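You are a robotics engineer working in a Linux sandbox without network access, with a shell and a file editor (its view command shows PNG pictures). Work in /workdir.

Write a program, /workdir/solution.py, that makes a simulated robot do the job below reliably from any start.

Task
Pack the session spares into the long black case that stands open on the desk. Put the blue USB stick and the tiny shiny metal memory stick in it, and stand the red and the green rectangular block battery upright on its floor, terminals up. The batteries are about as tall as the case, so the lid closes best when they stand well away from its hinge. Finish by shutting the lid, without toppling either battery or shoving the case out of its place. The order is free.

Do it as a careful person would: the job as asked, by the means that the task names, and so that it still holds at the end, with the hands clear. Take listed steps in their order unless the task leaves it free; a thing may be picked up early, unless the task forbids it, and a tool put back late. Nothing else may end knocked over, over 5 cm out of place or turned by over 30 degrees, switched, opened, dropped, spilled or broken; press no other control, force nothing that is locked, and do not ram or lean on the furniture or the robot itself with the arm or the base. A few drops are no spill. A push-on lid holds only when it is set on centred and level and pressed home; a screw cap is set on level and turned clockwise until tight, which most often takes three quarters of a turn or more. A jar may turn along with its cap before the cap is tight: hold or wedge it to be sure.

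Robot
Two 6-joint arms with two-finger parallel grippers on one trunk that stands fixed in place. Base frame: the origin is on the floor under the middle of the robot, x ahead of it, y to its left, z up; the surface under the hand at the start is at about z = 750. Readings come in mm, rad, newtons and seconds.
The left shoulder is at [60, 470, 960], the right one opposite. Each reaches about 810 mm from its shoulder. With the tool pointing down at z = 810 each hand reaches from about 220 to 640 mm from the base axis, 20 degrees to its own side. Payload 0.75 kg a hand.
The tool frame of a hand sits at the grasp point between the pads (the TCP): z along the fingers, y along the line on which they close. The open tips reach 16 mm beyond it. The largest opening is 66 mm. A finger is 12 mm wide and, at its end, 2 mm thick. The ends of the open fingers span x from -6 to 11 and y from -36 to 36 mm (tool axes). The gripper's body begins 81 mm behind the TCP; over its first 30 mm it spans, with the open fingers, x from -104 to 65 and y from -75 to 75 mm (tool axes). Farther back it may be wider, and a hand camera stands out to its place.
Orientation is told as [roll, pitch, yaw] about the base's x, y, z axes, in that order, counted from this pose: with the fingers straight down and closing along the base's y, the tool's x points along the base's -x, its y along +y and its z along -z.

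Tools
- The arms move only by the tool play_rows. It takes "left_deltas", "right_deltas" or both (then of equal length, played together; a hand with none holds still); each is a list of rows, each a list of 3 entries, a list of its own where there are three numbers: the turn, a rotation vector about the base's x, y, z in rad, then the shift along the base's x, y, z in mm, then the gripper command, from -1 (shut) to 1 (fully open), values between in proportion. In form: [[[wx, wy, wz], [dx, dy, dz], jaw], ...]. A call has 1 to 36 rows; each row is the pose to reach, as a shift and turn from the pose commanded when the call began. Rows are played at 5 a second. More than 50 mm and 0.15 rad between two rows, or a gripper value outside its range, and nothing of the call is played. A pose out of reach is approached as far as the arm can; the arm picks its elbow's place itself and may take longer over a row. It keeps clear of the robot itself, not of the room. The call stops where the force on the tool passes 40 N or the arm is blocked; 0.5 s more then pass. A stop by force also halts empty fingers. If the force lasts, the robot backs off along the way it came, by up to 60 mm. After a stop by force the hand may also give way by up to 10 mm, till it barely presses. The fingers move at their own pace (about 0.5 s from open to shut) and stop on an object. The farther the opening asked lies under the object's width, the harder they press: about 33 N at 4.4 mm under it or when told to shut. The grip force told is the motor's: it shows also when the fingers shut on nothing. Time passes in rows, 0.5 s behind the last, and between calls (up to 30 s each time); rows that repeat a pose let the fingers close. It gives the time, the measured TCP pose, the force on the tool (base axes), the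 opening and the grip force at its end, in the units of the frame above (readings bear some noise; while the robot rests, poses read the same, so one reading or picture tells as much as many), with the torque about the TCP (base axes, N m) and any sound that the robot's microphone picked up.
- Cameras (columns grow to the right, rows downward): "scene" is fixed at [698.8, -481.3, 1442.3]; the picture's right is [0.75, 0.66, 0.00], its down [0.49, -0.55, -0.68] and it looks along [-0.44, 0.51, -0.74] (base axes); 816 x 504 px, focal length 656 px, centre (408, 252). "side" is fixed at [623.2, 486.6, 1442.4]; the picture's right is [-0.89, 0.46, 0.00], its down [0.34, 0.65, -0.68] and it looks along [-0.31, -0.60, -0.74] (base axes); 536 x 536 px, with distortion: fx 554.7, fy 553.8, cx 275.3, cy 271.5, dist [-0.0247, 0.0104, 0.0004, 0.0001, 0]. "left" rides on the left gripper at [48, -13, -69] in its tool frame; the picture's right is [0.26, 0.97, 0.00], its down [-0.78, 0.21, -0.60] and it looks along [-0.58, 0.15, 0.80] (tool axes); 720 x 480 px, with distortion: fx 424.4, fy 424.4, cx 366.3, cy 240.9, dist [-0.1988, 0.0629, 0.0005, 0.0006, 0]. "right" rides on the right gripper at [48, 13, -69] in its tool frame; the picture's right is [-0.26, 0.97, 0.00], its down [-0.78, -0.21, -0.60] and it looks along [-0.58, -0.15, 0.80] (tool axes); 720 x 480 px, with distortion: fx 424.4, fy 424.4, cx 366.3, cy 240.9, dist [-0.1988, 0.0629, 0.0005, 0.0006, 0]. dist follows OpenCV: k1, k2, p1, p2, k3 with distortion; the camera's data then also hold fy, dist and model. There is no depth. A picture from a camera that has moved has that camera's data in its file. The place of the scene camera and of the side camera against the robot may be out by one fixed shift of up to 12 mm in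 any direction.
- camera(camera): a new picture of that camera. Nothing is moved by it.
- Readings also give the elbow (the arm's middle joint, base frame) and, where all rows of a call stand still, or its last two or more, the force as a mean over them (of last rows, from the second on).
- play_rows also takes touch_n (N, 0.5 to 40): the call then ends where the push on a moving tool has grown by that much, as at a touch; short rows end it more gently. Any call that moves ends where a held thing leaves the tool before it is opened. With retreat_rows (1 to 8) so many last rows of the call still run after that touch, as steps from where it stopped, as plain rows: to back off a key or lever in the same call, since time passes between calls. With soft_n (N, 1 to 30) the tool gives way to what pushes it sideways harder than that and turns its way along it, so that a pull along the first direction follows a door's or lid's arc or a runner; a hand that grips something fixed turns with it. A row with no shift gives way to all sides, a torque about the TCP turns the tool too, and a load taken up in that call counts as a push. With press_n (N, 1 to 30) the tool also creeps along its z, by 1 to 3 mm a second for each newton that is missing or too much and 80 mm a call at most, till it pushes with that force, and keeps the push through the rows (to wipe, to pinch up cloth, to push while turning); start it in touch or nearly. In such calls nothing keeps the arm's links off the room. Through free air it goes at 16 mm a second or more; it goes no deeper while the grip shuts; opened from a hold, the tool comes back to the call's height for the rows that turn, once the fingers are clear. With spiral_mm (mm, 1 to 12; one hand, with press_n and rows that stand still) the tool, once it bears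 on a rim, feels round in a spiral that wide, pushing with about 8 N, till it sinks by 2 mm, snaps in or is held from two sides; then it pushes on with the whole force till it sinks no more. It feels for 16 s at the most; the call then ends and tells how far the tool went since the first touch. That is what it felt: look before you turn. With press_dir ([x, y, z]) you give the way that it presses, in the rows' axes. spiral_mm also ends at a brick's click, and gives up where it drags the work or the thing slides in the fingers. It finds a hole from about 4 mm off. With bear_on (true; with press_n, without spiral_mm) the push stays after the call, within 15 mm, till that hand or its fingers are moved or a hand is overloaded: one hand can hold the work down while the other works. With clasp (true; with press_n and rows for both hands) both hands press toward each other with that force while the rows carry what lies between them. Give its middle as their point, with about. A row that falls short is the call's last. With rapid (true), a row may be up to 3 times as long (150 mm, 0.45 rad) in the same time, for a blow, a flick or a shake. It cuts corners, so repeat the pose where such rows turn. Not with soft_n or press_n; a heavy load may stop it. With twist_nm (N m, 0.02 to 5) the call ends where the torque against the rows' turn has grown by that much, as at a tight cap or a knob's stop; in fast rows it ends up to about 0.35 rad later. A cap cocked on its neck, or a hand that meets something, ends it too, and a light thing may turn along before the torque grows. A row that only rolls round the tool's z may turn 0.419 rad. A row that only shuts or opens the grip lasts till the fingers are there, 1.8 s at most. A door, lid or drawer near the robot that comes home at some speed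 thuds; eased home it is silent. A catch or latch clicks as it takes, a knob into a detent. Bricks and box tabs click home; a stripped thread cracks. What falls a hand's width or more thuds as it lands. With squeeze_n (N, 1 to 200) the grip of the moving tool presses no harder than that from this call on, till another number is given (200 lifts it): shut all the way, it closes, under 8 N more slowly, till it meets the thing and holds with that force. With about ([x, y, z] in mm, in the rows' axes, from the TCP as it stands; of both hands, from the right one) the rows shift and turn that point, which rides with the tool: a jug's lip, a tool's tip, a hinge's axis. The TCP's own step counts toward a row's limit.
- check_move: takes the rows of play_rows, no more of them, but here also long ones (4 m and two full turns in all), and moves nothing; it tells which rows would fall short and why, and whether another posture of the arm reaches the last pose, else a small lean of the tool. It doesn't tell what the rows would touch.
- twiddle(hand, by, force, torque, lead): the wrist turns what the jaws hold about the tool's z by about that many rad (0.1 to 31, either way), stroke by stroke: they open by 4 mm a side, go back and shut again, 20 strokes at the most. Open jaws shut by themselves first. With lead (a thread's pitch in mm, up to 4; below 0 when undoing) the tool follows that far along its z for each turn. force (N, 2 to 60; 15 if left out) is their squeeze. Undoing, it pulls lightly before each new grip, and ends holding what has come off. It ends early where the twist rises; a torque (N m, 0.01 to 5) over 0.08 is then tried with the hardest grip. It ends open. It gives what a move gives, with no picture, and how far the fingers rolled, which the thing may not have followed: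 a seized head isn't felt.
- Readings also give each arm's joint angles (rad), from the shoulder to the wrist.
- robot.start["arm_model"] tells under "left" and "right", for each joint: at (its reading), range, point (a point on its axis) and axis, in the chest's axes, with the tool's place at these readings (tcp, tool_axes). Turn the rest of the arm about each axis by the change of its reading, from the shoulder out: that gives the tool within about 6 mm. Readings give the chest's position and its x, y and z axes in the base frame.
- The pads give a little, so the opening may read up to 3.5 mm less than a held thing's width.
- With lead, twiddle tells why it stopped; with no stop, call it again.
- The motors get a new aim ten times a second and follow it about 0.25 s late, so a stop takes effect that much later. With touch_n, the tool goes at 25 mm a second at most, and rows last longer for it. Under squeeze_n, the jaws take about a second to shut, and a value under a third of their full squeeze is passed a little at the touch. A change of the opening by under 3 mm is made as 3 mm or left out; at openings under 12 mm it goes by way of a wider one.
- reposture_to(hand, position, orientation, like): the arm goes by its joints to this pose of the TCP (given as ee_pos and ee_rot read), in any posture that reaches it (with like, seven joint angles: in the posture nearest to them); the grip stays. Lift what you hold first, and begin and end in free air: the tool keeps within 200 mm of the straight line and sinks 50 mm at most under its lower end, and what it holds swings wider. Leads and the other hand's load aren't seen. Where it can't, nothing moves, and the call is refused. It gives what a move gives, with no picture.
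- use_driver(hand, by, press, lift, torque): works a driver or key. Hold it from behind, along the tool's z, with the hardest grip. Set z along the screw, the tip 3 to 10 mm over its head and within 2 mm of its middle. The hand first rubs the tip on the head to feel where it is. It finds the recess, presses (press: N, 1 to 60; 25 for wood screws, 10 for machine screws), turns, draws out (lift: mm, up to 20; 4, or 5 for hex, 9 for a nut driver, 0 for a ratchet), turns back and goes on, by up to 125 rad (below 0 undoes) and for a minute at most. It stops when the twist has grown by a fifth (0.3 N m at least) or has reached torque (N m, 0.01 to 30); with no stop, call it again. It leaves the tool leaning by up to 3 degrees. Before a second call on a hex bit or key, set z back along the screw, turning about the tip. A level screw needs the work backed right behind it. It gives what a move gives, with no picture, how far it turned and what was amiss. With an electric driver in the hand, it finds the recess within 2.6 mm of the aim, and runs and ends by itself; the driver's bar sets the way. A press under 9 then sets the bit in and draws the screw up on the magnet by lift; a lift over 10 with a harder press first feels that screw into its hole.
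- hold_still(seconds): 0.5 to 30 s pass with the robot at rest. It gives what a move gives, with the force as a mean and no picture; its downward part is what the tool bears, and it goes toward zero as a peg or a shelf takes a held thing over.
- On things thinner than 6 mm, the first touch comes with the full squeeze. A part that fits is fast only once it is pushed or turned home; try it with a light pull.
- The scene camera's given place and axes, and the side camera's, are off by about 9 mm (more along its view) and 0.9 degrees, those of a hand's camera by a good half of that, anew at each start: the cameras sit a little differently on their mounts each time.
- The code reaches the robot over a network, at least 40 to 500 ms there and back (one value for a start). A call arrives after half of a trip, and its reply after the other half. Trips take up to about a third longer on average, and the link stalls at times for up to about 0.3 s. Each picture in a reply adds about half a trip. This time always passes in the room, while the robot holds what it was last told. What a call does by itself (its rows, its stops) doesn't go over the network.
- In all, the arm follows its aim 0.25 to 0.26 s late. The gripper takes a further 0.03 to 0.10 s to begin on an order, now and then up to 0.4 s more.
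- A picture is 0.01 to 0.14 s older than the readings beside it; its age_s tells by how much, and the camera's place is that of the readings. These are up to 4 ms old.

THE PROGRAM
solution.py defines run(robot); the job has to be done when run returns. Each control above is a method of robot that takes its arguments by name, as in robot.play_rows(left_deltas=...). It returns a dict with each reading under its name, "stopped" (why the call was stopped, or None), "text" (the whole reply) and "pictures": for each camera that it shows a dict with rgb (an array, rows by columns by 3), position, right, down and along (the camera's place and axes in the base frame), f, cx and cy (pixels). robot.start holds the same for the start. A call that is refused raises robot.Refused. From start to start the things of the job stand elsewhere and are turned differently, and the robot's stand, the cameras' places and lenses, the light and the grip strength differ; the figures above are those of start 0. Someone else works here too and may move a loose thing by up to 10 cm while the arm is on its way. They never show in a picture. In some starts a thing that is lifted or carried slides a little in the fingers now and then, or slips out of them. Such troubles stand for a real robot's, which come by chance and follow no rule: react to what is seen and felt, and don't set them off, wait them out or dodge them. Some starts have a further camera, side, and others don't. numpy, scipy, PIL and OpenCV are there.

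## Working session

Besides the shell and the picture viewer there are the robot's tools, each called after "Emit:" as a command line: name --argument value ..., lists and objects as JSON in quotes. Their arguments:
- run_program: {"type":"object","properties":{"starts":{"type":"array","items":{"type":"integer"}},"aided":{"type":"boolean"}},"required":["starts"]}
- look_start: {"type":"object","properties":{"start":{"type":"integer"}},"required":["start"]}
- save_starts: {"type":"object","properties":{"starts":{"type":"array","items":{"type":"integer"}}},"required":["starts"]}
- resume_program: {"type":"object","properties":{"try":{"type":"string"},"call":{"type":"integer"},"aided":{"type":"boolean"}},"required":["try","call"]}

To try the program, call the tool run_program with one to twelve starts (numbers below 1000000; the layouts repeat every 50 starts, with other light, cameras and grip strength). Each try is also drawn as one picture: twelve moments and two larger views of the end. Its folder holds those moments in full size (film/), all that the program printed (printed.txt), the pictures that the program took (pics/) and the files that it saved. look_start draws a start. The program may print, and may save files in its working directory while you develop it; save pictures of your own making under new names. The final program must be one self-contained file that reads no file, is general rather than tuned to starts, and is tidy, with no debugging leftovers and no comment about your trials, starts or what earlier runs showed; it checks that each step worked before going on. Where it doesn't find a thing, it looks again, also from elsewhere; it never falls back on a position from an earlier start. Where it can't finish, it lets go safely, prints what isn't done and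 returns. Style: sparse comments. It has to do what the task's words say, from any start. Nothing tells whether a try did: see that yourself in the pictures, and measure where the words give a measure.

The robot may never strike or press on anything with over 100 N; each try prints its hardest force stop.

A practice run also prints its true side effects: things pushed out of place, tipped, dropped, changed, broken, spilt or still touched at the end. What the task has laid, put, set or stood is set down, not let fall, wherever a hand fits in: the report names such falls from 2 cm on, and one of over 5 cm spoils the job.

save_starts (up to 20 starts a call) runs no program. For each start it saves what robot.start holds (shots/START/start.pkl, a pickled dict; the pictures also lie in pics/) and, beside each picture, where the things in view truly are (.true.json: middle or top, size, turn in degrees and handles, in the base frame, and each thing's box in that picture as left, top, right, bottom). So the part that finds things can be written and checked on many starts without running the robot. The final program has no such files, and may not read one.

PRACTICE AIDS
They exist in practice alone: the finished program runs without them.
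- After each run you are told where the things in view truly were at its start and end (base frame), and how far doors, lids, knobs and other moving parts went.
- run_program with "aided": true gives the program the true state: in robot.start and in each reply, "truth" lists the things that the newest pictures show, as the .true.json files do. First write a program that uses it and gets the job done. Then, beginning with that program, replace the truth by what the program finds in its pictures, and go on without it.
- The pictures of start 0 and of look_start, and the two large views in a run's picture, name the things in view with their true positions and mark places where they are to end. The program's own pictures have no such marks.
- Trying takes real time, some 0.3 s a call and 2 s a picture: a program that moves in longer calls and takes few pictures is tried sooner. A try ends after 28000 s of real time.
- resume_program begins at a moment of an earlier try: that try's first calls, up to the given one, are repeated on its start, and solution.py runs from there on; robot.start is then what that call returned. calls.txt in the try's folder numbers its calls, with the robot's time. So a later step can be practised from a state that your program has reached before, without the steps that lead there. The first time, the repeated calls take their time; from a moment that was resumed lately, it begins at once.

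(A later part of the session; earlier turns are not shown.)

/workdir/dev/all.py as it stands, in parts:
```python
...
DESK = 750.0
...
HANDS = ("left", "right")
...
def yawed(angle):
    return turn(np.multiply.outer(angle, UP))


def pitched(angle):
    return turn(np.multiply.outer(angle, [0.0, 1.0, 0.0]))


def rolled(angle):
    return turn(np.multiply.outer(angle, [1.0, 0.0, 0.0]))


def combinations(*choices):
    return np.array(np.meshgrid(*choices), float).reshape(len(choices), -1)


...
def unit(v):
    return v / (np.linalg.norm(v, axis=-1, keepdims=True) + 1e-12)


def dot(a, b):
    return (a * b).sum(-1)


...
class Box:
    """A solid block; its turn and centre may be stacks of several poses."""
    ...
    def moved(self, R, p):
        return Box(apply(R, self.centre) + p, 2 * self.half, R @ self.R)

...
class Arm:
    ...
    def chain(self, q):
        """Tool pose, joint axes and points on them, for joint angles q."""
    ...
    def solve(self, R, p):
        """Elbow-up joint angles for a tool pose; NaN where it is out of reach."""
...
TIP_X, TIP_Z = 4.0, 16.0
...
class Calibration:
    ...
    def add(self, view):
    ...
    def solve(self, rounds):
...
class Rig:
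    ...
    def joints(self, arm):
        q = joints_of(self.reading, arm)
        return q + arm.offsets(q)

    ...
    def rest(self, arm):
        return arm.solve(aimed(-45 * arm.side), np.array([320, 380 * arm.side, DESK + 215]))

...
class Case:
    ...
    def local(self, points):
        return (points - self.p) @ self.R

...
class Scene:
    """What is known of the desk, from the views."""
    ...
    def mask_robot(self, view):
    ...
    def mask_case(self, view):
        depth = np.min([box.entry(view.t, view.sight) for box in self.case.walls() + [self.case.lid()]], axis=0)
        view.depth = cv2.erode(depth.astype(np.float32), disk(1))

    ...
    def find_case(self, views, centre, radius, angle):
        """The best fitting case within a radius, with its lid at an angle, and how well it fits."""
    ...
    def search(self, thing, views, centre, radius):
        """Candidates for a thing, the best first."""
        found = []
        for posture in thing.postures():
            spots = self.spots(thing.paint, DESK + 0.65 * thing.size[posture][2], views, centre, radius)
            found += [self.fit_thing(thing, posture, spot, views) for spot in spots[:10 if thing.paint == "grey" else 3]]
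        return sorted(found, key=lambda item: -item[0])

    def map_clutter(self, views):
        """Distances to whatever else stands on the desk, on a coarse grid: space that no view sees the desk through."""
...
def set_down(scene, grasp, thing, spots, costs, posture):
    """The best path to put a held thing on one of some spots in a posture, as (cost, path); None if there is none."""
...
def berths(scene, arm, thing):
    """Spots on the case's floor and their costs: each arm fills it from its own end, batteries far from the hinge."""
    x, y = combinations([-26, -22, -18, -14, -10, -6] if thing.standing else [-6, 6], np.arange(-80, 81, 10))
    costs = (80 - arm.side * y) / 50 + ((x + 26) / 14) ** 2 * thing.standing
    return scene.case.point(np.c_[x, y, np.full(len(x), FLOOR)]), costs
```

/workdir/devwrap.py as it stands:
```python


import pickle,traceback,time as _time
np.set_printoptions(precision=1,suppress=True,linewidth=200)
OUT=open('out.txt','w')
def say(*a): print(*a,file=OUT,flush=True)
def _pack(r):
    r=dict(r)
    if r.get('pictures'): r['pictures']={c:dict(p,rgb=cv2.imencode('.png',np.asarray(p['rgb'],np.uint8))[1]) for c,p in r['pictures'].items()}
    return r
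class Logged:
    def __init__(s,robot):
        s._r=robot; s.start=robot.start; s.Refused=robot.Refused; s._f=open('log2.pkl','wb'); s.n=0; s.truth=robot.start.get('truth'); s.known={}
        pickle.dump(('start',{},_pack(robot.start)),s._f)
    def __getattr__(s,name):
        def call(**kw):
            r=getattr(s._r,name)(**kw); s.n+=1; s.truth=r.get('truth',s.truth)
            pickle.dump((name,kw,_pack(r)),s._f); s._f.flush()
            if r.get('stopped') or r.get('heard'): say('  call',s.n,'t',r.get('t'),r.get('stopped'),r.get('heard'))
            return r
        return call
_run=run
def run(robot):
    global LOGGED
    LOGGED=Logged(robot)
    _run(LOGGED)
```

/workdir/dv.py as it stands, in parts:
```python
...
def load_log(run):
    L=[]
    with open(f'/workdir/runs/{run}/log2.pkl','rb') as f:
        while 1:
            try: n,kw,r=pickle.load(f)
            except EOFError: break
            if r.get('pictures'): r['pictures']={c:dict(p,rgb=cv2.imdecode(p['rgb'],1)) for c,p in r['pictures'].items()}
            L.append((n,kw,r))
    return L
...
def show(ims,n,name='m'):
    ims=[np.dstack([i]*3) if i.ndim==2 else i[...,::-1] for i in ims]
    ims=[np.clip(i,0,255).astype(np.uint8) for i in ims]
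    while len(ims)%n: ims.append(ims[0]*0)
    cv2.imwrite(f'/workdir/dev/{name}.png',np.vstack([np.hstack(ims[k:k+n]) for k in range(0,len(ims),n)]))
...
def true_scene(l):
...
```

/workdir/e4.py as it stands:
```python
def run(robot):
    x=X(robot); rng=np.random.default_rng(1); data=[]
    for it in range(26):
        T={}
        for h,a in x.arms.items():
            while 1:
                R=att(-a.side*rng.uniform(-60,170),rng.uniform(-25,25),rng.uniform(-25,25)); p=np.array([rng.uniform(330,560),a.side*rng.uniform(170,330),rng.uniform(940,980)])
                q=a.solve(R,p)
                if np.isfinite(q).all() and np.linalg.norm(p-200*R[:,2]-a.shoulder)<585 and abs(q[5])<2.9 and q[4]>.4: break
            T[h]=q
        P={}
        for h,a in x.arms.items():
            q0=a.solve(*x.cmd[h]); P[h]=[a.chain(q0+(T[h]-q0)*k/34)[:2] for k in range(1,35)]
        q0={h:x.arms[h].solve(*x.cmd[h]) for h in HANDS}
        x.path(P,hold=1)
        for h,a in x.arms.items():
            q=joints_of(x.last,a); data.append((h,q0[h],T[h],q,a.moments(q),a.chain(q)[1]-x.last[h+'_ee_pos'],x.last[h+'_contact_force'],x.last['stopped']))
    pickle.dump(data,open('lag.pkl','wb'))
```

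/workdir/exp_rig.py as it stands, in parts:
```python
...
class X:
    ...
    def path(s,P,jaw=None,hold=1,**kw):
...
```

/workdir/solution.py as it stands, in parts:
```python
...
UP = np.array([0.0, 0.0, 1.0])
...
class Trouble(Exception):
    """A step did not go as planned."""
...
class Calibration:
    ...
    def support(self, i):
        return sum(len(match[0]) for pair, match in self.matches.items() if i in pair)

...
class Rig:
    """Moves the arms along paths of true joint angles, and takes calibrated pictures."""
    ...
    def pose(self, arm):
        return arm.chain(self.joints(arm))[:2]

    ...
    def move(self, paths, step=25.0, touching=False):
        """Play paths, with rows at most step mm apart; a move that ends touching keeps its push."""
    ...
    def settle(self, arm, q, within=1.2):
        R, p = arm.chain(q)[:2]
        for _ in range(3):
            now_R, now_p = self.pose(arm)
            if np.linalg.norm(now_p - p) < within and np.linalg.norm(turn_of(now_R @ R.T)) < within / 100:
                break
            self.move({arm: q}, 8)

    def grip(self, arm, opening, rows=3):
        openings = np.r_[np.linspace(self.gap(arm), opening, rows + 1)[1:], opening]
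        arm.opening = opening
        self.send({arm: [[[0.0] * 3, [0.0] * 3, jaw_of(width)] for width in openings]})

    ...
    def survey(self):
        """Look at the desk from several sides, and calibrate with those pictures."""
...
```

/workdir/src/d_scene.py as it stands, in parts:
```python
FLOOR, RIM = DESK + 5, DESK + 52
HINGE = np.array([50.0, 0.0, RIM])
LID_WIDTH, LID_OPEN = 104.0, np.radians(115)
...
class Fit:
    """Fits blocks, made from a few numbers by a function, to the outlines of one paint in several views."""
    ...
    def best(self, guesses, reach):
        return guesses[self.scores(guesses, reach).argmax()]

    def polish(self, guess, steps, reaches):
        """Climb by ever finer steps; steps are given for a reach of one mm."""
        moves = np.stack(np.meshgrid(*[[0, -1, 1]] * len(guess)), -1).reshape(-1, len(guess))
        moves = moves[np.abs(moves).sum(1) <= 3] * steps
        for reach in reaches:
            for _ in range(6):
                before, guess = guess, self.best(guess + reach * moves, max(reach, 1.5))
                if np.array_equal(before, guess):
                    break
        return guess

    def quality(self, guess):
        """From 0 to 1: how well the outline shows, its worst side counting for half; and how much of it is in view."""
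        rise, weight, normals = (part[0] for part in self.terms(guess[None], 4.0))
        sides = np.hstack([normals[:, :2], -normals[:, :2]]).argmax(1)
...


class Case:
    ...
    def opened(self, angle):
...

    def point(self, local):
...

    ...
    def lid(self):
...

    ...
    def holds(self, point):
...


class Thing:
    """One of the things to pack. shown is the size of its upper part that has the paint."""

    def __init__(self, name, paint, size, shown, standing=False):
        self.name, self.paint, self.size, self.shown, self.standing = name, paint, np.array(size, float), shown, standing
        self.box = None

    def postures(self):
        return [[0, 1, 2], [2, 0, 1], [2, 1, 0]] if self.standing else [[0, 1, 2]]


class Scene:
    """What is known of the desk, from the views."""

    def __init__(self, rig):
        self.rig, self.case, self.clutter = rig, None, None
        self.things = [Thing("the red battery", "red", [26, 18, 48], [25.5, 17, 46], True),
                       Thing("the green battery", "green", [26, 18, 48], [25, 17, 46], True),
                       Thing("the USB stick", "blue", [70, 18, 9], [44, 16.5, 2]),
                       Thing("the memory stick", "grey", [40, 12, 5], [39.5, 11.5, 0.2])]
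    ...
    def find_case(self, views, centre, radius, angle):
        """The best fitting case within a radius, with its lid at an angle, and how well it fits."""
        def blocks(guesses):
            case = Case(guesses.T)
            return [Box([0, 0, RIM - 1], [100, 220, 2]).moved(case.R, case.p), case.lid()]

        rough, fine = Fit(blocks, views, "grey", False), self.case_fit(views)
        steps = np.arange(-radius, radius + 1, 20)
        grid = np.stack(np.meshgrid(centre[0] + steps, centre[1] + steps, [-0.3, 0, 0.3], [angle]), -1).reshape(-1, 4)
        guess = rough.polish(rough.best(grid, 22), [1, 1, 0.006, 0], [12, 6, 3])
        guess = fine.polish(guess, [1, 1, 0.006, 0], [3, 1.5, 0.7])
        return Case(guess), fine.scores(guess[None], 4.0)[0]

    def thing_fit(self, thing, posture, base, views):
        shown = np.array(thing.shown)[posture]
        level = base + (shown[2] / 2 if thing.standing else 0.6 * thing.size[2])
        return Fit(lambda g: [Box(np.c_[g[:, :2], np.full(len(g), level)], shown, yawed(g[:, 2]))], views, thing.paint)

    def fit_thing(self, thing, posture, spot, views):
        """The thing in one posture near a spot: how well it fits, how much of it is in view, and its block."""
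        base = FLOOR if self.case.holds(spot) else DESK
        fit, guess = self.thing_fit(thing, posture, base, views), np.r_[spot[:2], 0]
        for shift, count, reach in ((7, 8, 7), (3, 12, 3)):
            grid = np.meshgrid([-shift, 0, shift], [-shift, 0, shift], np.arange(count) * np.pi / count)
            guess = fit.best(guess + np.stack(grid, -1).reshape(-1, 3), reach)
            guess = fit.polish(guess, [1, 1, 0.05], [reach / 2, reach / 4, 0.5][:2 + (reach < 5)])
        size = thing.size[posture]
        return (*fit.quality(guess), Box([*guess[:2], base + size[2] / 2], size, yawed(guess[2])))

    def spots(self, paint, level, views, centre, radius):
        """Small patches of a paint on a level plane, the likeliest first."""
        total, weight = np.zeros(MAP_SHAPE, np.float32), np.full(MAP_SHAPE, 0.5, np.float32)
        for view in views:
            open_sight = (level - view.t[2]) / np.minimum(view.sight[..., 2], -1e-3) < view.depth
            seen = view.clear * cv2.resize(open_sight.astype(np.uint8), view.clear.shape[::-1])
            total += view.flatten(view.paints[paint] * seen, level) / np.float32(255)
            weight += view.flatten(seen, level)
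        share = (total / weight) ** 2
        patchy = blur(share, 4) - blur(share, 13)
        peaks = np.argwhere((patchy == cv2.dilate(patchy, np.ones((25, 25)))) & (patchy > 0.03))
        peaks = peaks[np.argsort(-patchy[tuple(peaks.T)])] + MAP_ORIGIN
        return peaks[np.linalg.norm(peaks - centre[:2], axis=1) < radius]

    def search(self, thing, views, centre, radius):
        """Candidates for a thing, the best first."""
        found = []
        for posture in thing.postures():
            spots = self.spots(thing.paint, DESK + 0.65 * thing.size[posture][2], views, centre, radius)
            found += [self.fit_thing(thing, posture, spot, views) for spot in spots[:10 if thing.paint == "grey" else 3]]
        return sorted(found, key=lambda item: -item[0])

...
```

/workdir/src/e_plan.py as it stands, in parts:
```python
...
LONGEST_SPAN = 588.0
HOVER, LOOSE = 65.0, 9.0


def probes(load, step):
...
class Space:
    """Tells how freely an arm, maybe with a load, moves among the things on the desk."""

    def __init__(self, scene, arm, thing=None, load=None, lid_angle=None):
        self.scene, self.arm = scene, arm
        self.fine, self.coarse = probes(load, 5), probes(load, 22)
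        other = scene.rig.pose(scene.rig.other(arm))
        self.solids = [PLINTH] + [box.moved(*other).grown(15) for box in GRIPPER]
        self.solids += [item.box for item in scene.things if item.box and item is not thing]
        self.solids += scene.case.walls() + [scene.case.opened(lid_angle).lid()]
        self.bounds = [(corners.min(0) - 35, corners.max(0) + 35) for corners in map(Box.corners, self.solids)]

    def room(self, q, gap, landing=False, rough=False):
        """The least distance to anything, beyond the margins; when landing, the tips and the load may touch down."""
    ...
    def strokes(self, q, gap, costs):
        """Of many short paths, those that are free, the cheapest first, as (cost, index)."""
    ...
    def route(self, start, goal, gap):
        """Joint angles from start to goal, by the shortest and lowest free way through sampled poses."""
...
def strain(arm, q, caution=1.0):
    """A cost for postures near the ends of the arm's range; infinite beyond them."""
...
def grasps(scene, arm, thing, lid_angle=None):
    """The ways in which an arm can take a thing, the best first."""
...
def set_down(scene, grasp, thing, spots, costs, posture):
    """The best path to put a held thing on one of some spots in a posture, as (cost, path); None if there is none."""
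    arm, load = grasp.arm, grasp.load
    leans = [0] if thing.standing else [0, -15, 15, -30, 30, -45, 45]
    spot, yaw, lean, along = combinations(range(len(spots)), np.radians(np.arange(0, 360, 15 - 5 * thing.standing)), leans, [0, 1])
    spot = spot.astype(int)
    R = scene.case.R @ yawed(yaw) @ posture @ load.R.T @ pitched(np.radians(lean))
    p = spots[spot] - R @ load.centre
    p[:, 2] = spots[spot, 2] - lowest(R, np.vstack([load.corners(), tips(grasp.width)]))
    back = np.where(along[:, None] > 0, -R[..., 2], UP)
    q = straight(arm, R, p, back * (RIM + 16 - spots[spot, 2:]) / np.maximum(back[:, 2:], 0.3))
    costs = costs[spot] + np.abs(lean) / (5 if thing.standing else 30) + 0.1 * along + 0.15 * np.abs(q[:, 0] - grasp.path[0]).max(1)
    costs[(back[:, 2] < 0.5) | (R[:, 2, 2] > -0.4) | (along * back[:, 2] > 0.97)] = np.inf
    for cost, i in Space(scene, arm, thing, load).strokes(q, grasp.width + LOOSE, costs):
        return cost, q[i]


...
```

```bash
cd /workdir; python - <<'E'
s=open('src/d_scene.py').read()
a=s.index("class Thing:"); b=s.index("class Scene:")
s=s[:a]+'''class Thing:
    """One of the things to pack. shown is the size of its upper part that has the paint."""

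    def __init__(self, name, paint, size, shown, standing=False):
        self.name, self.paint, self.size, self.shown, self.standing = name, paint, np.array(size, float), shown, standing
        self.postures = [np.eye(3), rolled(np.pi / 2), pitched(np.pi / 2)][:3 if standing else 1]
        self.box, self.packed = None, False

    def height(self, posture):
        return np.abs(posture[2]) @ self.size


'''+s[b:]
a=s.index("    def thing_fit("); b=s.index("    def spots(")
s=s[:a]+'''    def fit_thing(self, thing, posture, spot, views):
        """The thing in one posture near a spot: how well it fits, how much of it is in view, and its block."""
        base, height = FLOOR if self.case.holds(spot) else DESK, thing.height(posture)
        level = base + (height / 2 - posture[2, 2] if thing.standing else 0.6 * height)
        fit = Fit(lambda g: [Box(np.insert(g[:, :2], 2, level, 1), thing.shown, yawed(g[:, 2]) @ posture)], views, thing.paint)
        guess = np.r_[spot[:2], 0]
        for shift, count, reach in ((7, 8, 7), (3, 12, 3)):
            guess = fit.best(guess + combinations([-shift, 0, shift], [-shift, 0, shift], np.arange(count) * np.pi / count).T, reach)
            guess = fit.polish(guess, [1, 1, 0.05], [reach / 2, reach / 4, 0.5][:2 + (reach < 5)])
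        return (*fit.quality(guess), Box([*guess[:2], base + height / 2], thing.size, yawed(guess[2]) @ posture))

'''+s[b:]
s=s.replace("thing.postures():","thing.postures:").replace("0.65 * thing.size[posture][2]","0.65 * thing.height(posture)")
s=s.replace("np.stack(np.meshgrid(centre[0] + steps, centre[1] + steps, [-0.3, 0, 0.3], [angle]), -1).reshape(-1, 4)","combinations(centre[0] + steps, centre[1] + steps, [-0.3, 0, 0.3], [angle]).T")
s=s.replace("np.stack(np.meshgrid(*[[0, -1, 1]] * len(guess)), -1).reshape(-1, len(guess))","combinations(*[[0, -1, 1]] * len(guess)).T")
open('src/d_scene.py','w').write(s)
s=open('src/e_plan.py').read()
s=s.replace('''    def __init__(self, scene, arm, thing=None, load=None, lid_angle=None):''','''    def __init__(self, scene, arm, thing=None, load=None, lid_angle=None, lid=True):''')
s=s.replace("[scene.case.opened(lid_angle).lid()]","[scene.case.opened(lid_angle).lid()] * lid")
s=s.replace("Space(scene, arm, thing, load).strokes","Space(scene, arm, thing, load, max(scene.case.angle, LID_ENOUGH)).strokes")
s=s.replace("HOVER, LOOSE = 65.0, 9.0\n","HOVER, LOOSE = 65.0, 9.0\nLID_ENOUGH, LID_LOW, ASTRIDE = np.radians(110), np.radians(12), 26.0\n")
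s+='''

def lid_sweep(scene, arm, angles):
    """The best path of an arm whose fingers slip astride its end of the lid, take it through angles and slip off."""
    flip, dip, veer, radius = combinations([1, -1], np.radians([22, 28, 34]), np.radians(np.arange(-30, 31, 10)), [88, 78])
    z = np.stack([np.sin(veer) * np.cos(dip), -arm.side * np.cos(veer) * np.cos(dip), -np.sin(dip)], -1)[:, None]
    lids = pitched(np.r_[[angles[0]] * 3, angles, [angles[-1]] * 3])
    outward = arm.side * (103 + np.r_[42, 28, 14, 0 * angles, 14, 28, 42])
    spots = HINGE + 3 * lids[..., 2] - radius[:, None, None] * lids[..., 0] + np.outer(outward, [0, 1, 0])
    y = unit(lids[..., 2] - z * dot(lids[..., 2], z)[..., None]) * flip[:, None, None]
    R = scene.case.R @ np.stack([np.cross(y, z), y, z + 0 * y], -1)
    q = arm.solve(R, scene.case.point(spots) - R @ [TIP_X, 0, TIP_Z - 7])
    costs = (veer / 0.4) ** 2 + np.abs(dip - 0.49) * 3 + (88 - radius) / 20 + 0.1 * np.abs(q[:, 0] - scene.rig.joints(arm)).max(1)
    for cost, i in Space(scene, arm, lid=False).strokes(q, ASTRIDE, costs):
        return cost, q[i]
'''
open('src/e_plan.py','w').write(s)
E
cat > t8.py <<'E'
exec(open('dv.py').read())
np.set_printoptions(precision=2,suppress=True,linewidth=200,sign=' ')
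seen=set()
for l in range(40):
    sc=true_scene(l); k=tuple(sc.case.p)
    if k in seen and l not in (2,13,23): continue
    seen.add(k); o=f'{l} {sc.case.p[:2]}'
    for th in sc.things[:2]: th.box=None
    for arm in sc.rig.arms.values():
        r=lid_sweep(sc,arm,np.linspace(LID_OPEN,LID_LOW,14))
        if not r: o+='| none'; continue
        R,p=arm.chain(r[1])[:2]; sp=Space(sc,arm,lid=False)
        o+=f'| {r[0]:.1f} z{R[0,:,2]} x{R[-1,:,0]} room {sp.room(r[1],ASTRIDE,True).min():.1f} strain {strain(arm,r[1]).max():.1f} n{len(Space(sc,arm).route(sc.rig.rest(arm),r[1][0],ASTRIDE))}'
    print(o)
for l in (2,13,23,27):
    sc=true_scene(l); arm=sc.rig.arms['right']
    for a in (8,0):
        g=next(grasps(sc,arm,sc.things[3],np.radians(a)),None)
        print(l,a,g and (g.cost,g.opening,arm.chain(g.path[-1])[0][:,2],Space(sc,arm,sc.things[3],None,np.radians(a)).room(g.path,g.opening,True).min(),strain(arm,g.path).max()))
E
python t8.py
```

```text
0 [ 430.    0.]| 1.4 z[-0.   -0.88 -0.47] x[-0.97 -0.11  0.21] room 2.4 strain 0.0 n1| 1.4 z[-0.    0.88 -0.47] x[-0.97  0.11  0.21] room 2.6 strain 0.0 n1
1 [ 480.    0.]| 1.6 z[ 0.15 -0.87 -0.47] x[-0.94 -0.27  0.2 ] room 2.4 strain 0.0 n1| 1.5 z[ 0.15  0.87 -0.47] x[-0.94  0.27  0.2 ] room 2.6 strain 0.0 n1
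2 [430. -50.]| 1.4 z[-0.   -0.88 -0.47] x[-0.97 -0.11  0.21] room 2.4 strain 0.0 n1| 1.4 z[-0.    0.88 -0.47] x[-0.97  0.11  0.21] room 2.6 strain 0.0 n1
4 [ 380.    0.]| 1.4 z[-0.   -0.88 -0.47] x[-0.97 -0.11  0.21] room 2.4 strain 0.0 n1| 1.3 z[-0.    0.88 -0.47] x[-0.97  0.11  0.21] room 2.6 strain 0.0 n1
10 [480. -50.]| 1.7 z[ 0.15 -0.87 -0.47] x[-0.94 -0.27  0.2 ] room 2.4 strain 0.1 n1| 1.4 z[-0.    0.88 -0.47] x[-0.97  0.11  0.21] room 2.5 strain 0.0 n1
13 [ 430.    0.]| 1.4 z[-0.   -0.88 -0.47] x[-0.97 -0.11  0.21] room 2.4 strain 0.0 n1| 1.4 z[-0.    0.88 -0.47] x[-0.97  0.11  0.21] room 2.6 strain 0.0 n1
23 [480. -50.]| 1.7 z[ 0.15 -0.87 -0.47] x[-0.94 -0.27  0.2 ] room 2.4 strain 0.1 n1| 1.4 z[-0.    0.88 -0.47] x[-0.97  0.11  0.21] room 2.5 strain 0.0 n1
31 [ 280.   50.]| 1.4 z[-0.   -0.88 -0.47] x[-0.97 -0.11  0.21] room 2.4 strain 0.0 n1| 1.3 z[-0.    0.88 -0.47] x[-0.97  0.11  0.21] room 2.6 strain 0.0 n1
2 8 (np.float64(4.270680053500629), np.float64(39.551326066061804), array([-0.14,  0.58, -0.8 ]), np.float64(6.2939054489135735), np.float64(0.9508834341820731))
2 0 (np.float64(4.1883462027999725), np.float64(39.551326066061804), array([-0.14,  0.58, -0.8 ]), np.float64(7.10389060974121), np.float64(0.9508834341820731))
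13 8 (np.float64(2.5446181739814686), np.float64(30.818765878420614), array([-0.  ,  0.74, -0.67]), np.float64(4.110589599609375), np.float64(0.49612552999308807))
13 0 (np.float64(2.354046431296886), np.float64(30.818765878420614), array([-0.  ,  0.59, -0.81]), np.float64(4.10458812713623), np.float64(0.8377893896878827))
23 8 None
23 0 (np.float64(7.753695819419075), np.float64(39.551326066061804), array([ 0.19,  0.12, -0.97]), np.float64(0.30955476760864187), np.float64(2.6594163345970343))
27 8 (np.float64(1.364698314903358), np.float64(30.818765878420614), array([-0.12,  0.39, -0.91]), np.float64(7.751355552673339), np.float64(0.11156704288128984))
27 0 (np.float64(1.3643530980581466), np.float64(30.818765878420614), array([-0.12,  0.39, -0.91]), np.float64(7.7698120117187495), np.float64(0.11156704288128984))
```

```bash
cd /workdir; cat > src/f_job.py <<'E'


SURE = 0.5


class Job:
    def __init__(self, robot):
        self.rig = Rig(robot)
        self.scene = Scene(self.rig)
        self.holder = None

    def look(self, name):
        view = self.rig.look(name)
        self.scene.mask_robot(view)
        self.scene.mask_case(view)
        return view

    def go(self, arm, goal, thing=None, load=None):
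        gap = self.rig.gap(arm) if load else max(arm.opening, self.rig.gap(arm))
        self.rig.move({arm: Space(self.scene, arm, thing, load).route(self.rig.joints(arm), goal, gap)}, 20 if load else 28)

    def explore(self):
        rig, scene = self.rig, self.scene
        rig.survey()
        views = [view for i, view in enumerate(rig.calibration.views) if rig.calibration.support(i)]
        for view in views:
            scene.mask_robot(view)
        scene.case, score = scene.find_case(views, [430, 0], 180, LID_OPEN)
        say("case", scene.case.numbers, score)
        for view in views:
            scene.mask_case(view)
        for thing in scene.things:
            quality, _, thing.box = scene.search(thing, views, scene.case.p, 450)[0]
            say(thing.name, quality, thing.box.centre)
        scene.map_clutter(views)

    def plan(self, thing, arm, lid_angle=None):
        """The cheapest way for an arm to bring a thing into the case, as (cost, grasp); None if there is none."""
        best = None
        for count, grasp in enumerate(grasps(self.scene, arm, thing, lid_angle)):
            if count > 25 or best and grasp.cost + 1 > best[0]:
                break
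            landing = set_down(self.scene, grasp, thing, *berths(self.scene, arm, thing), np.eye(3))
            if landing and (not best or grasp.cost + landing[0] < best[0]):
                best = grasp.cost + landing[0], grasp
        return best

    def swing_lid(self, arm, angle, let_go):
        rig, scene = self.rig, self.scene
        sweep = lid_sweep(scene, arm, np.linspace(scene.case.angle, angle, 14))
        if not sweep:
            raise Trouble("the lid is out of reach")
        path = sweep[1]
        if not self.holder:
            arm.opening = ASTRIDE
            self.go(arm, path[0])
            rig.settle(arm, path[0], 1.5)
            self.look(arm.name)
            rig.move({arm: path[1:4]}, 10)
        self.holder = arm
        rig.move({arm: path[4:-3]}, 8)
        scene.case = scene.case.opened(angle)
        if let_go:
            self.look(arm.name)
            rig.move({arm: path[-3:]}, 5)
            self.holder = None

    def pick(self, thing, grasp):
        rig, scene, arm = self.rig, self.scene, grasp.arm
        for _ in range(3):
            arm.opening = max(grasp.opening, 45)
            self.go(arm, grasp.path[0])
            view = self.look(arm.name)
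            quality, weight, box = max((scene.fit_thing(thing, posture, thing.box.centre, [view]) for posture in thing.postures),
                                       key=lambda item: item[0])
            say("hover", thing.name, quality, weight, box.centre - thing.box.centre)
            if quality < SURE:
                views = [view] + [self.look(name) for name in rig.fixed]
                quality, weight, box = scene.search(thing, views, thing.box.centre, 150)[0]
                say("moved", thing.name, quality, weight, box.centre - thing.box.centre)
                if quality < SURE:
                    raise Trouble(f"{thing.name} is gone")
            shift = np.linalg.norm(box.centre - thing.box.centre)
            thing.box = box
            plan = self.plan(thing, arm)
            if not plan:
                raise Trouble(f"{thing.name} is out of reach")
            grasp = plan[1]
            if shift < 12 and np.abs(grasp.path[0] - rig.joints(arm)).max() < 0.6:
                break
        else:
            raise Trouble(f"{thing.name} was not seen well")
        arm.opening = grasp.opening
        self.go(arm, grasp.path[0])
        rig.move({arm: grasp.path[1:]}, 8)
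        rig.settle(arm, grasp.path[-1], 1.5)
        say("at grasp", rig.pose(arm)[1] - arm.chain(grasp.path[-1])[1], rig.reading[arm.name + "_contact_force"], grasp.cost, grasp.opening)
        self.look(arm.name)
        rig.grip(arm, 0, 5)
        say("gap", rig.gap(arm), grasp.width)
        if not -4.5 < rig.gap(arm) - grasp.width < 8:
            raise Trouble(f"{thing.name} was missed")
        rig.move({arm: grasp.path[::-1]}, 10)
        return grasp

    def put(self, thing, grasp):
        rig, scene, arm = self.rig, self.scene, grasp.arm
        cost, path = set_down(scene, grasp, thing, *berths(scene, arm, thing), np.eye(3))
        self.go(arm, path[0], thing, grasp.load)
        rig.settle(arm, path[0], 1.5)
        self.look(arm.name)
        R, p = arm.chain(path[-1])[:2]
        rig.move({arm: np.vstack([path[1:], arm.solve(R, p - 1.5 * UP)])}, 8, True)
        say("down", rig.pose(arm)[1] - p, rig.reading[arm.name + "_contact_force"], cost, rig.gap(arm))
        rig.grip(arm, grasp.width + LOOSE, 4)
        thing.box, thing.packed = grasp.load.moved(R, p), True
        say("put", scene.case.local(thing.box.centre))
        rig.move({arm: path[::-1]}, 10)
        self.look(arm.name)

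    def pack(self, thing):
        rig, scene = self.rig, self.scene
        arm = rig.arms["left" if scene.case.local(thing.box.centre)[1] > 0 else "right"]
        other = rig.other(arm)
        if np.abs(rig.joints(other) - rig.rest(other)).max() > 0.2:
            self.go(other, rig.rest(other))
        plan, lowered = self.plan(thing, arm), None
        if not plan or plan[1].cost > 3:
            lowered = self.plan(thing, arm, LID_LOW)
        say("plan", thing.name, plan and (plan[0], plan[1].cost), lowered and (lowered[0], lowered[1].cost))
        if lowered and (not plan or lowered[0] + 2.5 < plan[0]):
            plan = lowered
            self.swing_lid(other, LID_LOW, False)
        if not plan:
            raise Trouble(f"{thing.name} is out of reach")
        grasp = self.pick(thing, plan[1])
        if self.holder:
            self.go(arm, rig.rest(arm), thing, grasp.load)
            self.swing_lid(other, LID_OPEN, True)
            self.go(other, rig.rest(other))
            self.look("scene")
        self.put(thing, grasp)

    def work(self):
        rig, scene = self.rig, self.scene
        self.explore()
        left = rig.arms["left"]
        for thing in sorted(scene.things, key=lambda thing: thing.standing * np.linalg.norm(thing.box.centre - left.shoulder)):
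            self.pack(thing)
        self.go(left, rig.rest(left))
        self.swing_lid(rig.arms["right"], LID_LOW, True)
        scene.case = scene.case.opened(0)
        self.go(rig.arms["right"], rig.rest(rig.arms["right"]))
        self.look("scene")
        say("clicked", rig.clicked)


def run(robot):
    try:
        Job(robot).work()
    except Trouble as trouble:
        print(trouble)
E
cat > mk.sh <<'E'
cd /workdir; cat src/[a-y]_*.py devwrap.py > solution.py; python -c "import ast;ast.parse(open('solution.py').read())"
E
python - <<'E'
s=open('/workdir/devwrap.py').read()
s=s.replace("def say(*a): print(*a,file=OUT,flush=True)","""def _f(x):
    if isinstance(x,(tuple,list)): return '('+' '.join(map(_f,x))+')'
    return '%.2f'%x if isinstance(x,(float,np.floating)) else str(x)
def say(*a): print('%3d %3.0fs'%(LOGGED.n,LOGGED.t),*map(_f,a),file=OUT,flush=True)""")
s=s.replace("s.n=0;","s.n=0; s.t=0;").replace("s.n+=1;","s.n+=1; s.t=r.get('t',s.t);").replace("say('  call',s.n,'t',r.get('t'),","say('  !!',")
s=s.replace("    _run(LOGGED)","    try: _run(LOGGED)\n    except Exception: say(traceback.format_exc()); print('CRASH')")
open('/workdir/devwrap.py','w').write(s)
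E
echo "def say(*a): print(*a)" >> dv.py; sh mk.sh
```

```text
(no output)
```

Emit:
run_program --starts '[0,7]'

```text
start 0: the program ran to its end; ended at 228 s after 92 calls; force stops 0; side effects: none; picture: runs/010_start0/film.png
truly, at the start (base frame, mm): usb stick middle [512.0, -162.0, 754.0], turned 153.0 degrees; microphone case inside top [430.0, 0.0, 755.0], turned -90.0 degrees; memory stick middle [412.0, -280.0, 752.0], turned 99.0 degrees; block battery middle [455.0, 146.0, 774.0], turned 19.0 degrees; block battery middle [533.0, 240.0, 774.0], turned -134.0 degrees; microphone case lid middle [505.0, 0.0, 848.0], turned to 115.0 degrees (shut 0.0, open 115.0); microphone case middle [430.0, 0.0, 776.0], turned -90.0 degrees; percussion shaker middle [665.0, 185.0, 805.0], turned -90.0 degrees; touch stylus middle [640.0, 50.0, 754.0], turned -85.0 degrees
truly, at the end (base frame, mm): usb stick middle [432.0, -52.0, 759.0], turned -176.0 degrees; microphone case inside top [430.0, 0.0, 755.0], turned -90.0 degrees; memory stick middle [437.0, -10.0, 757.0], turned -180.0 degrees; block battery middle [408.0, 61.0, 779.0], turned 93.0 degrees; block battery middle [409.0, 9.0, 779.0], turned -180.0 degrees; microphone case lid middle [428.0, 0.0, 806.0], turned to 1.0 degrees (shut 0.0, open 115.0); microfibre cloth middle [521.0, -549.0, 753.0], its own corners [[355.0, -379.0, 753.0], [353.0, -703.0, 754.0], [676.0, -711.0, 753.0], [678.0, -388.0, 755.0]], 100% lying open; cassette middle [655.0, 290.0, 755.0], turned -96.0 degrees; cassette middle [670.0, 420.0, 755.0], turned -86.0 degrees; percussion shaker middle [665.0, 185.0, 805.0], turned -90.0 degrees; mug middle [675.0, 570.0, 797.0], turned 50.0 degrees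; microphone case middle [430.0, 0.0, 776.0], turned -90.0 degrees
truly, parts that move: microphone case lid turns from 0 (shut) to 115 (open) degrees: 115 at the start, 1 to 115 on the way, 1 at the end; tape play key slides from 0 (shut) to 4 (open) mm: -0 at the start, -0 to -0 on the way, -0 at the end; tape stop key slides from 0 (shut) to 4 (open) mm: -0 at the start, -0 to -0 on the way, -0 at the end; lead test button slides from 0 (shut) to 2 (open) mm: -0 at the start, -0 to -0 on the way, -0 at the end

start 7: the program ran to its end; ended at 49 s after 20 calls; force stops 1, the hardest at 40 N; side effects: none; picture: runs/010_start7/film.png
truly, at the start (base frame, mm): usb stick middle [324.0, -273.0, 754.0], turned -46.0 degrees; microphone case inside top [380.0, 0.0, 755.0], turned -90.0 degrees; memory stick middle [431.0, -213.0, 752.0], turned 50.0 degrees; block battery middle [318.0, 142.0, 774.0], turned -99.0 degrees; block battery middle [524.0, 94.0, 774.0], turned -133.0 degrees; microphone case lid middle [455.0, 0.0, 848.0], turned to 115.0 degrees (shut 0.0, open 115.0); microphone case middle [380.0, 0.0, 776.0], turned -90.0 degrees; percussion shaker middle [615.0, 185.0, 805.0], turned -90.0 degrees; touch stylus middle [590.0, 50.0, 754.0], turned -85.0 degrees
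truly, at the end (base frame, mm): usb stick middle [324.0, -273.0, 754.0], turned -46.0 degrees; microphone case inside top [380.0, 0.0, 755.0], turned -90.0 degrees; memory stick middle [431.0, -213.0, 752.0], turned 50.0 degrees; block battery middle [318.0, 142.0, 774.0], turned -99.0 degrees; block battery middle [524.0, 94.0, 774.0], turned -133.0 degrees; microphone case lid middle [455.0, 0.0, 848.0], turned to 115.0 degrees (shut 0.0, open 115.0); microphone case middle [380.0, 0.0, 776.0], turned -90.0 degrees; microfibre cloth middle [471.0, -549.0, 753.0], its own corners [[305.0, -379.0, 753.0], [303.0, -703.0, 754.0], [626.0, -711.0, 753.0], [628.0, -388.0, 755.0]], 100% lying open; cassette middle [605.0, 290.0, 755.0], turned -96.0 degrees; cassette middle [620.0, 420.0, 755.0], turned -86.0 degrees; yellow patch lead middle [680.0, -164.0, 769.0]; mug middle [625.0, 570.0, 797.0], turned 50.0 degrees; percussion shaker middle [615.0, 185.0, 805.0], turned -90.0 degrees; red patch lead middle [688.0, -87.0, 769.0]; touch stylus middle [590.0, 50.0, 754.0], turned -85.0 degrees; tape play key middle [722.0, 420.0, 795.0], slid to -0.0 (shut 0.0, open 4.0)
truly, parts that move: microphone case lid turns from 0 (shut) to 115 (open) degrees: 115 at the start, 115 to 115 on the way, 115 at the end; tape stop key slides from 0 (shut) to 4 (open) mm: -0 at the start, -0 to -0 on the way, -0 at the end; tape play key slides from 0 (shut) to 4 (open) mm: -0 at the start, -0 to -0 on the way, -0 at the end; tape rewind key slides from 0 (shut) to 4 (open) mm: -0 at the start, -0 to -0 on the way, -0 at the end
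stopped in row 3 (right hand): the force on the tool passed its limit at 40 N (the readings are from after the stop); the commanded pose is now the measured one
```

```bash
cd /workdir; cat runs/010_start0/out.txt runs/010_start7/out.txt
```

```text
 14  17s case [436.   -2.2   0.    2. ] 0.23
 14  17s the red battery 0.85 [461.5 144.2 774. ]
 14  17s the green battery 0.83 [540.  238.2 774. ]
 14  17s the USB stick 0.88 [ 522.  -167.5  754.5]
 14  17s the memory stick 0.85 [ 415.8 -282.2  752.5]
 14  17s plan the USB stick (3.70 1.57) None
 16  47s hover the USB stick 0.84 332.40 [0.5 0.2 0. ]
 18  54s at grasp [-0.2 -0.2  0.7] (2.90 0.30 8.50) 1.34 36.95
 20  57s gap 17.00 18.00
 27  71s down [-0.1  0.1 -0.3] (3.00 2.60 5.90) 2.13 17.00
 28  74s put [  5.9 -50.2 776.3]
 30  77s plan the memory stick (3.39 0.13) None
 32  84s hover the memory stick 0.93 287.63 [0.2 0.  0. ]
 36  94s at grasp [0.9 0.  0.4] (10.10 4.30 11.50) 0.00 28.00
 38  97s gap 10.70 12.00
 45 112s down [0.3 1.5 3.1] (3.40 5.50 6.70) 3.26 10.70
 46 116s put [  5.8 -10.2 762.5]
 49 125s plan the red battery (1.88 0.87) None
 51 128s hover the red battery 0.88 350.00 [-0.2  0.2  0. ]
 53 133s at grasp [ 0.3 -1.1  0.1] (-11.20 8.80 3.30) 0.69 42.00
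 55 136s gap 25.50 26.00
 62 152s down [ 1.3  1.6 -0.9] (2.20 -3.50 6.30) 0.84 25.50
 63 154s put [-22.   60.1 779. ]
 65 158s plan the green battery (3.01 0.24) None
 67 163s hover the green battery 0.94 340.06 [0.  0.8 0. ]
 72 173s at grasp [ 0.8 -3.   1.2] (1.70 0.00 -6.70) 0.16 34.00
 74 176s gap 16.30 18.00
 79 189s down [-0.4 -0.5  2.5] (0.90 -0.60 7.90) 2.77 16.30
 80 191s put [-21.9  10.1 779. ]
 92 228s clicked False
 14  14s case [377.5   3.8   0.    2. ] 0.18
 14  14s the red battery 0.70 [314.8 146.8 774. ]
 14  14s the green battery 0.79 [521.2  99.  774. ]
 14  14s the USB stick 0.83 [ 317.5 -266.2  754.5]
 14  14s the memory stick 0.83 [ 429.  -209.5  752.5]
 14  14s plan the USB stick (2.02 0.27) None
 16  42s hover the USB stick 0.93 323.99 [-0.5  1.   0. ]
 18  48s at grasp [ 0.  -1.3 -0.1] (2.70 2.10 11.30) 0.12 34.00
 20  49s   !! stopped in row 3 (right hand): the force on the tool passed its limit at 40 N (the readings are from after the stop); the commanded pose is now the measured one None
```

View /workdir/runs/010_start0/film.png

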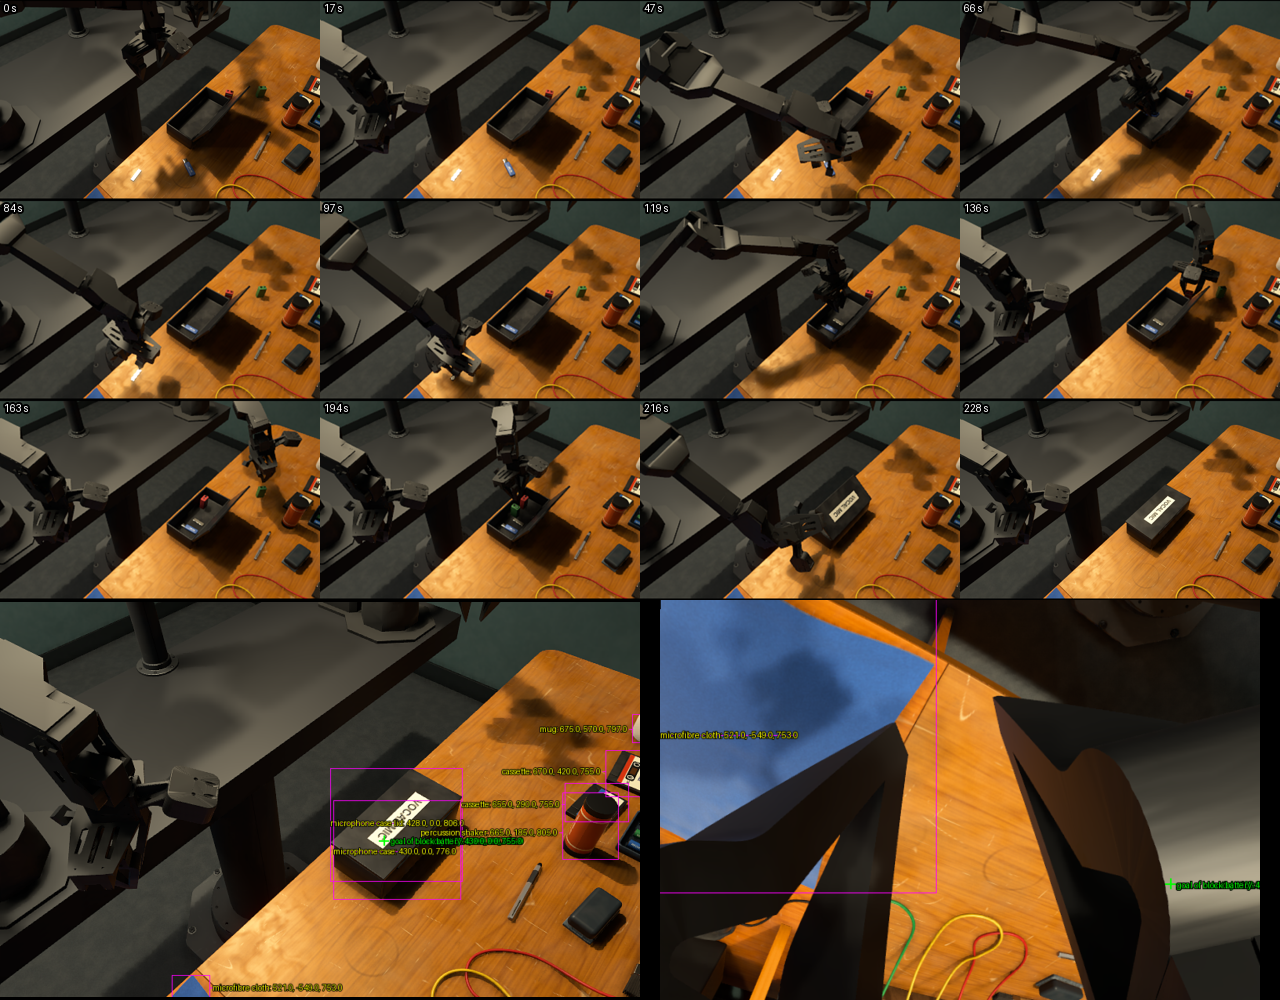

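```bash
cd /workdir; cat > lg.py <<'E'
exec(open('dv.py').read())
np.set_printoptions(precision=1,suppress=True,linewidth=220)
L=load_log(sys.argv[1]); a,b=int(sys.argv[2]),int(sys.argv[3])
for i,(n,kw,r) in list(enumerate(L))[a:b]:
    if n=='camera': print(i,'cam',kw['camera']); continue
    for h in HANDS:
        if h+'_deltas' in kw:
            d=kw[h+'_deltas']; print(i,h[0],len(d),'t%.1f'%r['t'],'d',np.array(d[-1][1]),'jaw %.0f'%(33+33*d[-1][2]),'p',np.array(r[h+'_ee_pos']),'F',np.array(r[h+'_contact_force']),'gap',r[h+'_finger_gap'],r[h+'_gripper_force'],r.get('stopped') or '',r.get('heard') or '')
E
cat > pv.py <<'E'
exec(open('dv.py').read())
ims=[]
for a in sys.argv[2:]:
    run,idx=a.split(':'); L=load_log(run)
    for i in idx.split(','):
        n,kw,r=L[int(i)]; im=cv2.resize(r['pictures'][kw['camera']]['rgb'],(480,320),interpolation=cv2.INTER_AREA); im=(255*(im/255.)**.7).astype(np.uint8)
        cv2.putText(im,f'{run[4:]}:{i}',(4,14),0,.5,(255,255,0)); ims.append(im)
show(ims,int(sys.argv[1]))
E
python lg.py 010_start7 15 30; python lg.py 010_start0 15 47; grep -il click runs/*/printed.txt runs/*/out.txt runs/*/calls.txt; python pv.py 3 010_start7:16,19 010_start0:19,37,26,30,48,65,82
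```

```text
15 r 16 t41.7 d [  -7.1  122.8 -141.4] jaw 45 p [ 313.5 -258.6  829.6] F [2.7 1.8 5.5] gap 45.1 0.1  
16 cam right
17 r 3 t45.0 d [10.5  0.6 15.5] jaw 34 p [ 316.1 -262.   831.9] F [-1.6  0.1 -9.2] gap 34.0 0.0  
18 r 11 t47.8 d [ -6.   -3.9 -79.3] jaw 34 p [ 316.6 -261.7  766.4] F [ 2.7  2.1 11.3] gap 34.2 0.3  
19 cam right
20 r 6 t49.2 d [0. 0. 0.] jaw 0 p [ 316.  -262.1  766. ] F [-0.2  1.   3.4] gap 17.2 12.9 stopped in row 3 (right hand): the force on the tool passed its limit at 40 N (the readings are from after the stop); the commanded pose is now the measured one 
15 r 17 t46.6 d [ 203.2  203.3 -132.5] jaw 45 p [ 520.9 -180.6  831.9] F [-18.9 -10.9   1.5] gap 45.1 0.1  
16 cam right
17 r 2 t50.4 d [0.4 2.1 1.2] jaw 37 p [ 521.5 -178.1  833. ] F [-22.  -11.2   0.4] gap 37.0 0.1  
18 r 11 t53.5 d [ -7.5  11.8 -67.2] jaw 37 p [ 515.1 -165.7  770.3] F [2.9 0.3 8.5] gap 37.0 0.1  
19 cam right
20 r 6 t56.6 d [0. 0. 0.] jaw 0 p [ 515.1 -165.6  769.3] F [13.2  6.3  9.4] gap 17.0 32.7  
21 r 12 t59.8 d [ 13.5 -14.4  84.1] jaw 0 p [ 521.5 -179.3  828. ] F [-4.6 -1.4 -8.5] gap 17.0 33.0  
22 r 13 t63.3 d [-98.6 127.3   4.2] jaw 0 p [429.  -53.8 853.6] F [-10.8 -16.5  -0.4] gap 17.0 33.1  
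23 r 2 t64.5 d [-0.3  0.1 -3.1] jaw 0 p [428.7 -53.3 853.1] F [-5.4 -7.8  2.8] gap 17.0 32.9  
24 r 2 t65.8 d [ 1.4  0.  -1.9] jaw 0 p [427.8 -53.  848.4] F [-10.8 -12.2   2.3] gap 17.0 33.3  
25 r 2 t67.0 d [ 3.7  0.4 20.6] jaw 0 p [429.5 -52.9 850.1] F [-0.3 -0.3 -6. ] gap 17.0 32.9  
26 cam right
27 r 12 t70.9 d [ -6.1  -3.6 -86.1] jaw 0 p [429.2 -54.4 787.7] F [3.  2.6 5.9] gap 17.0 33.0  
28 r 5 t74.2 d [0. 0. 0.] jaw 27 p [429.3 -54.4 787.5] F [-3.3 -5.3 -0.5] gap 27.4 0.1  
29 r 12 t77.4 d [ 2.7  5.  86.9] jaw 27 p [428.5 -54.3 848.2] F [-0.4 -2.1 -8.8] gap 27.4 0.1  
30 cam right
31 r 15 t84.4 d [ -18.2 -229.   -31.3] jaw 45 p [ 410.2 -278.   831.9] F [12.7  8.9 -5.3] gap 45.1 0.0  
32 cam right
33 r 2 t88.2 d [  1.3   0.6 -13.1] jaw 28 p [ 410.3 -278.4  829.1] F [-12.1  -5.5   3.6] gap 28.1 0.2  
34 r 11 t91.2 d [ -1.8  -0.1 -65.7] jaw 28 p [ 413.  -276.5  767.3] F [3.  2.6 4.6] gap 28.1 0.1  
35 r 2 t92.4 d [-1.9 -0.6 -2.1] jaw 28 p [ 412.5 -276.7  766.4] F [1.4 1.1 7.5] gap 28.1 0.1  
36 r 2 t93.7 d [-1.5 -0.4 -0.8] jaw 28 p [ 412.6 -276.8  766.3] F [10.1  4.3 11.5] gap 28.1 0.1  
37 cam right
38 r 6 t97.2 d [0. 0. 0.] jaw 0 p [ 409.7 -277.2  766.3] F [-7.6 -3.8  8.8] gap 10.7 29.7  
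39 r 12 t100.4 d [ 5.7  4.2 81. ] jaw 0 p [ 409.1 -277.6  828.1] F [-1.8 -0.9 -9.9] gap 10.7 30.2  
40 r 16 t104.5 d [ 15.9 264.3   1.5] jaw 0 p [430.2 -12.8 838.2] F [-14.2 -22.3   0.7] gap 10.7 29.7  
41 r 2 t105.8 d [ 0.3  1.3 -1.7] jaw 0 p [430.5 -11.6 837.8] F [-3.1 -5.5  3.4] gap 10.7 29.9  
42 r 2 t107.0 d [-2.4 -2.6 -4.6] jaw 0 p [429.8 -12.8 835. ] F [4.2 6.5 4.5] gap 10.7 29.6  
43 r 2 t108.2 d [ 1.6  1.7 13.5] jaw 0 p [429.4 -13.2 834.6] F [-2.2 -2.5 -4.1] gap 10.7 30.3  
44 cam right
45 r 12 t112.2 d [ -0.3  -1.1 -75.4] jaw 0 p [430.2 -10.7 775.8] F [3.4 5.5 6.7] gap 10.7 30.1  
46 r 5 t115.6 d [0. 0. 0.] jaw 21 p [430.5 -10.8 776. ] F [-5.2 -7.3 -0.2] gap 20.7 0.1  
runs/006_start4/out.txt
runs/010_start0/out.txt
```

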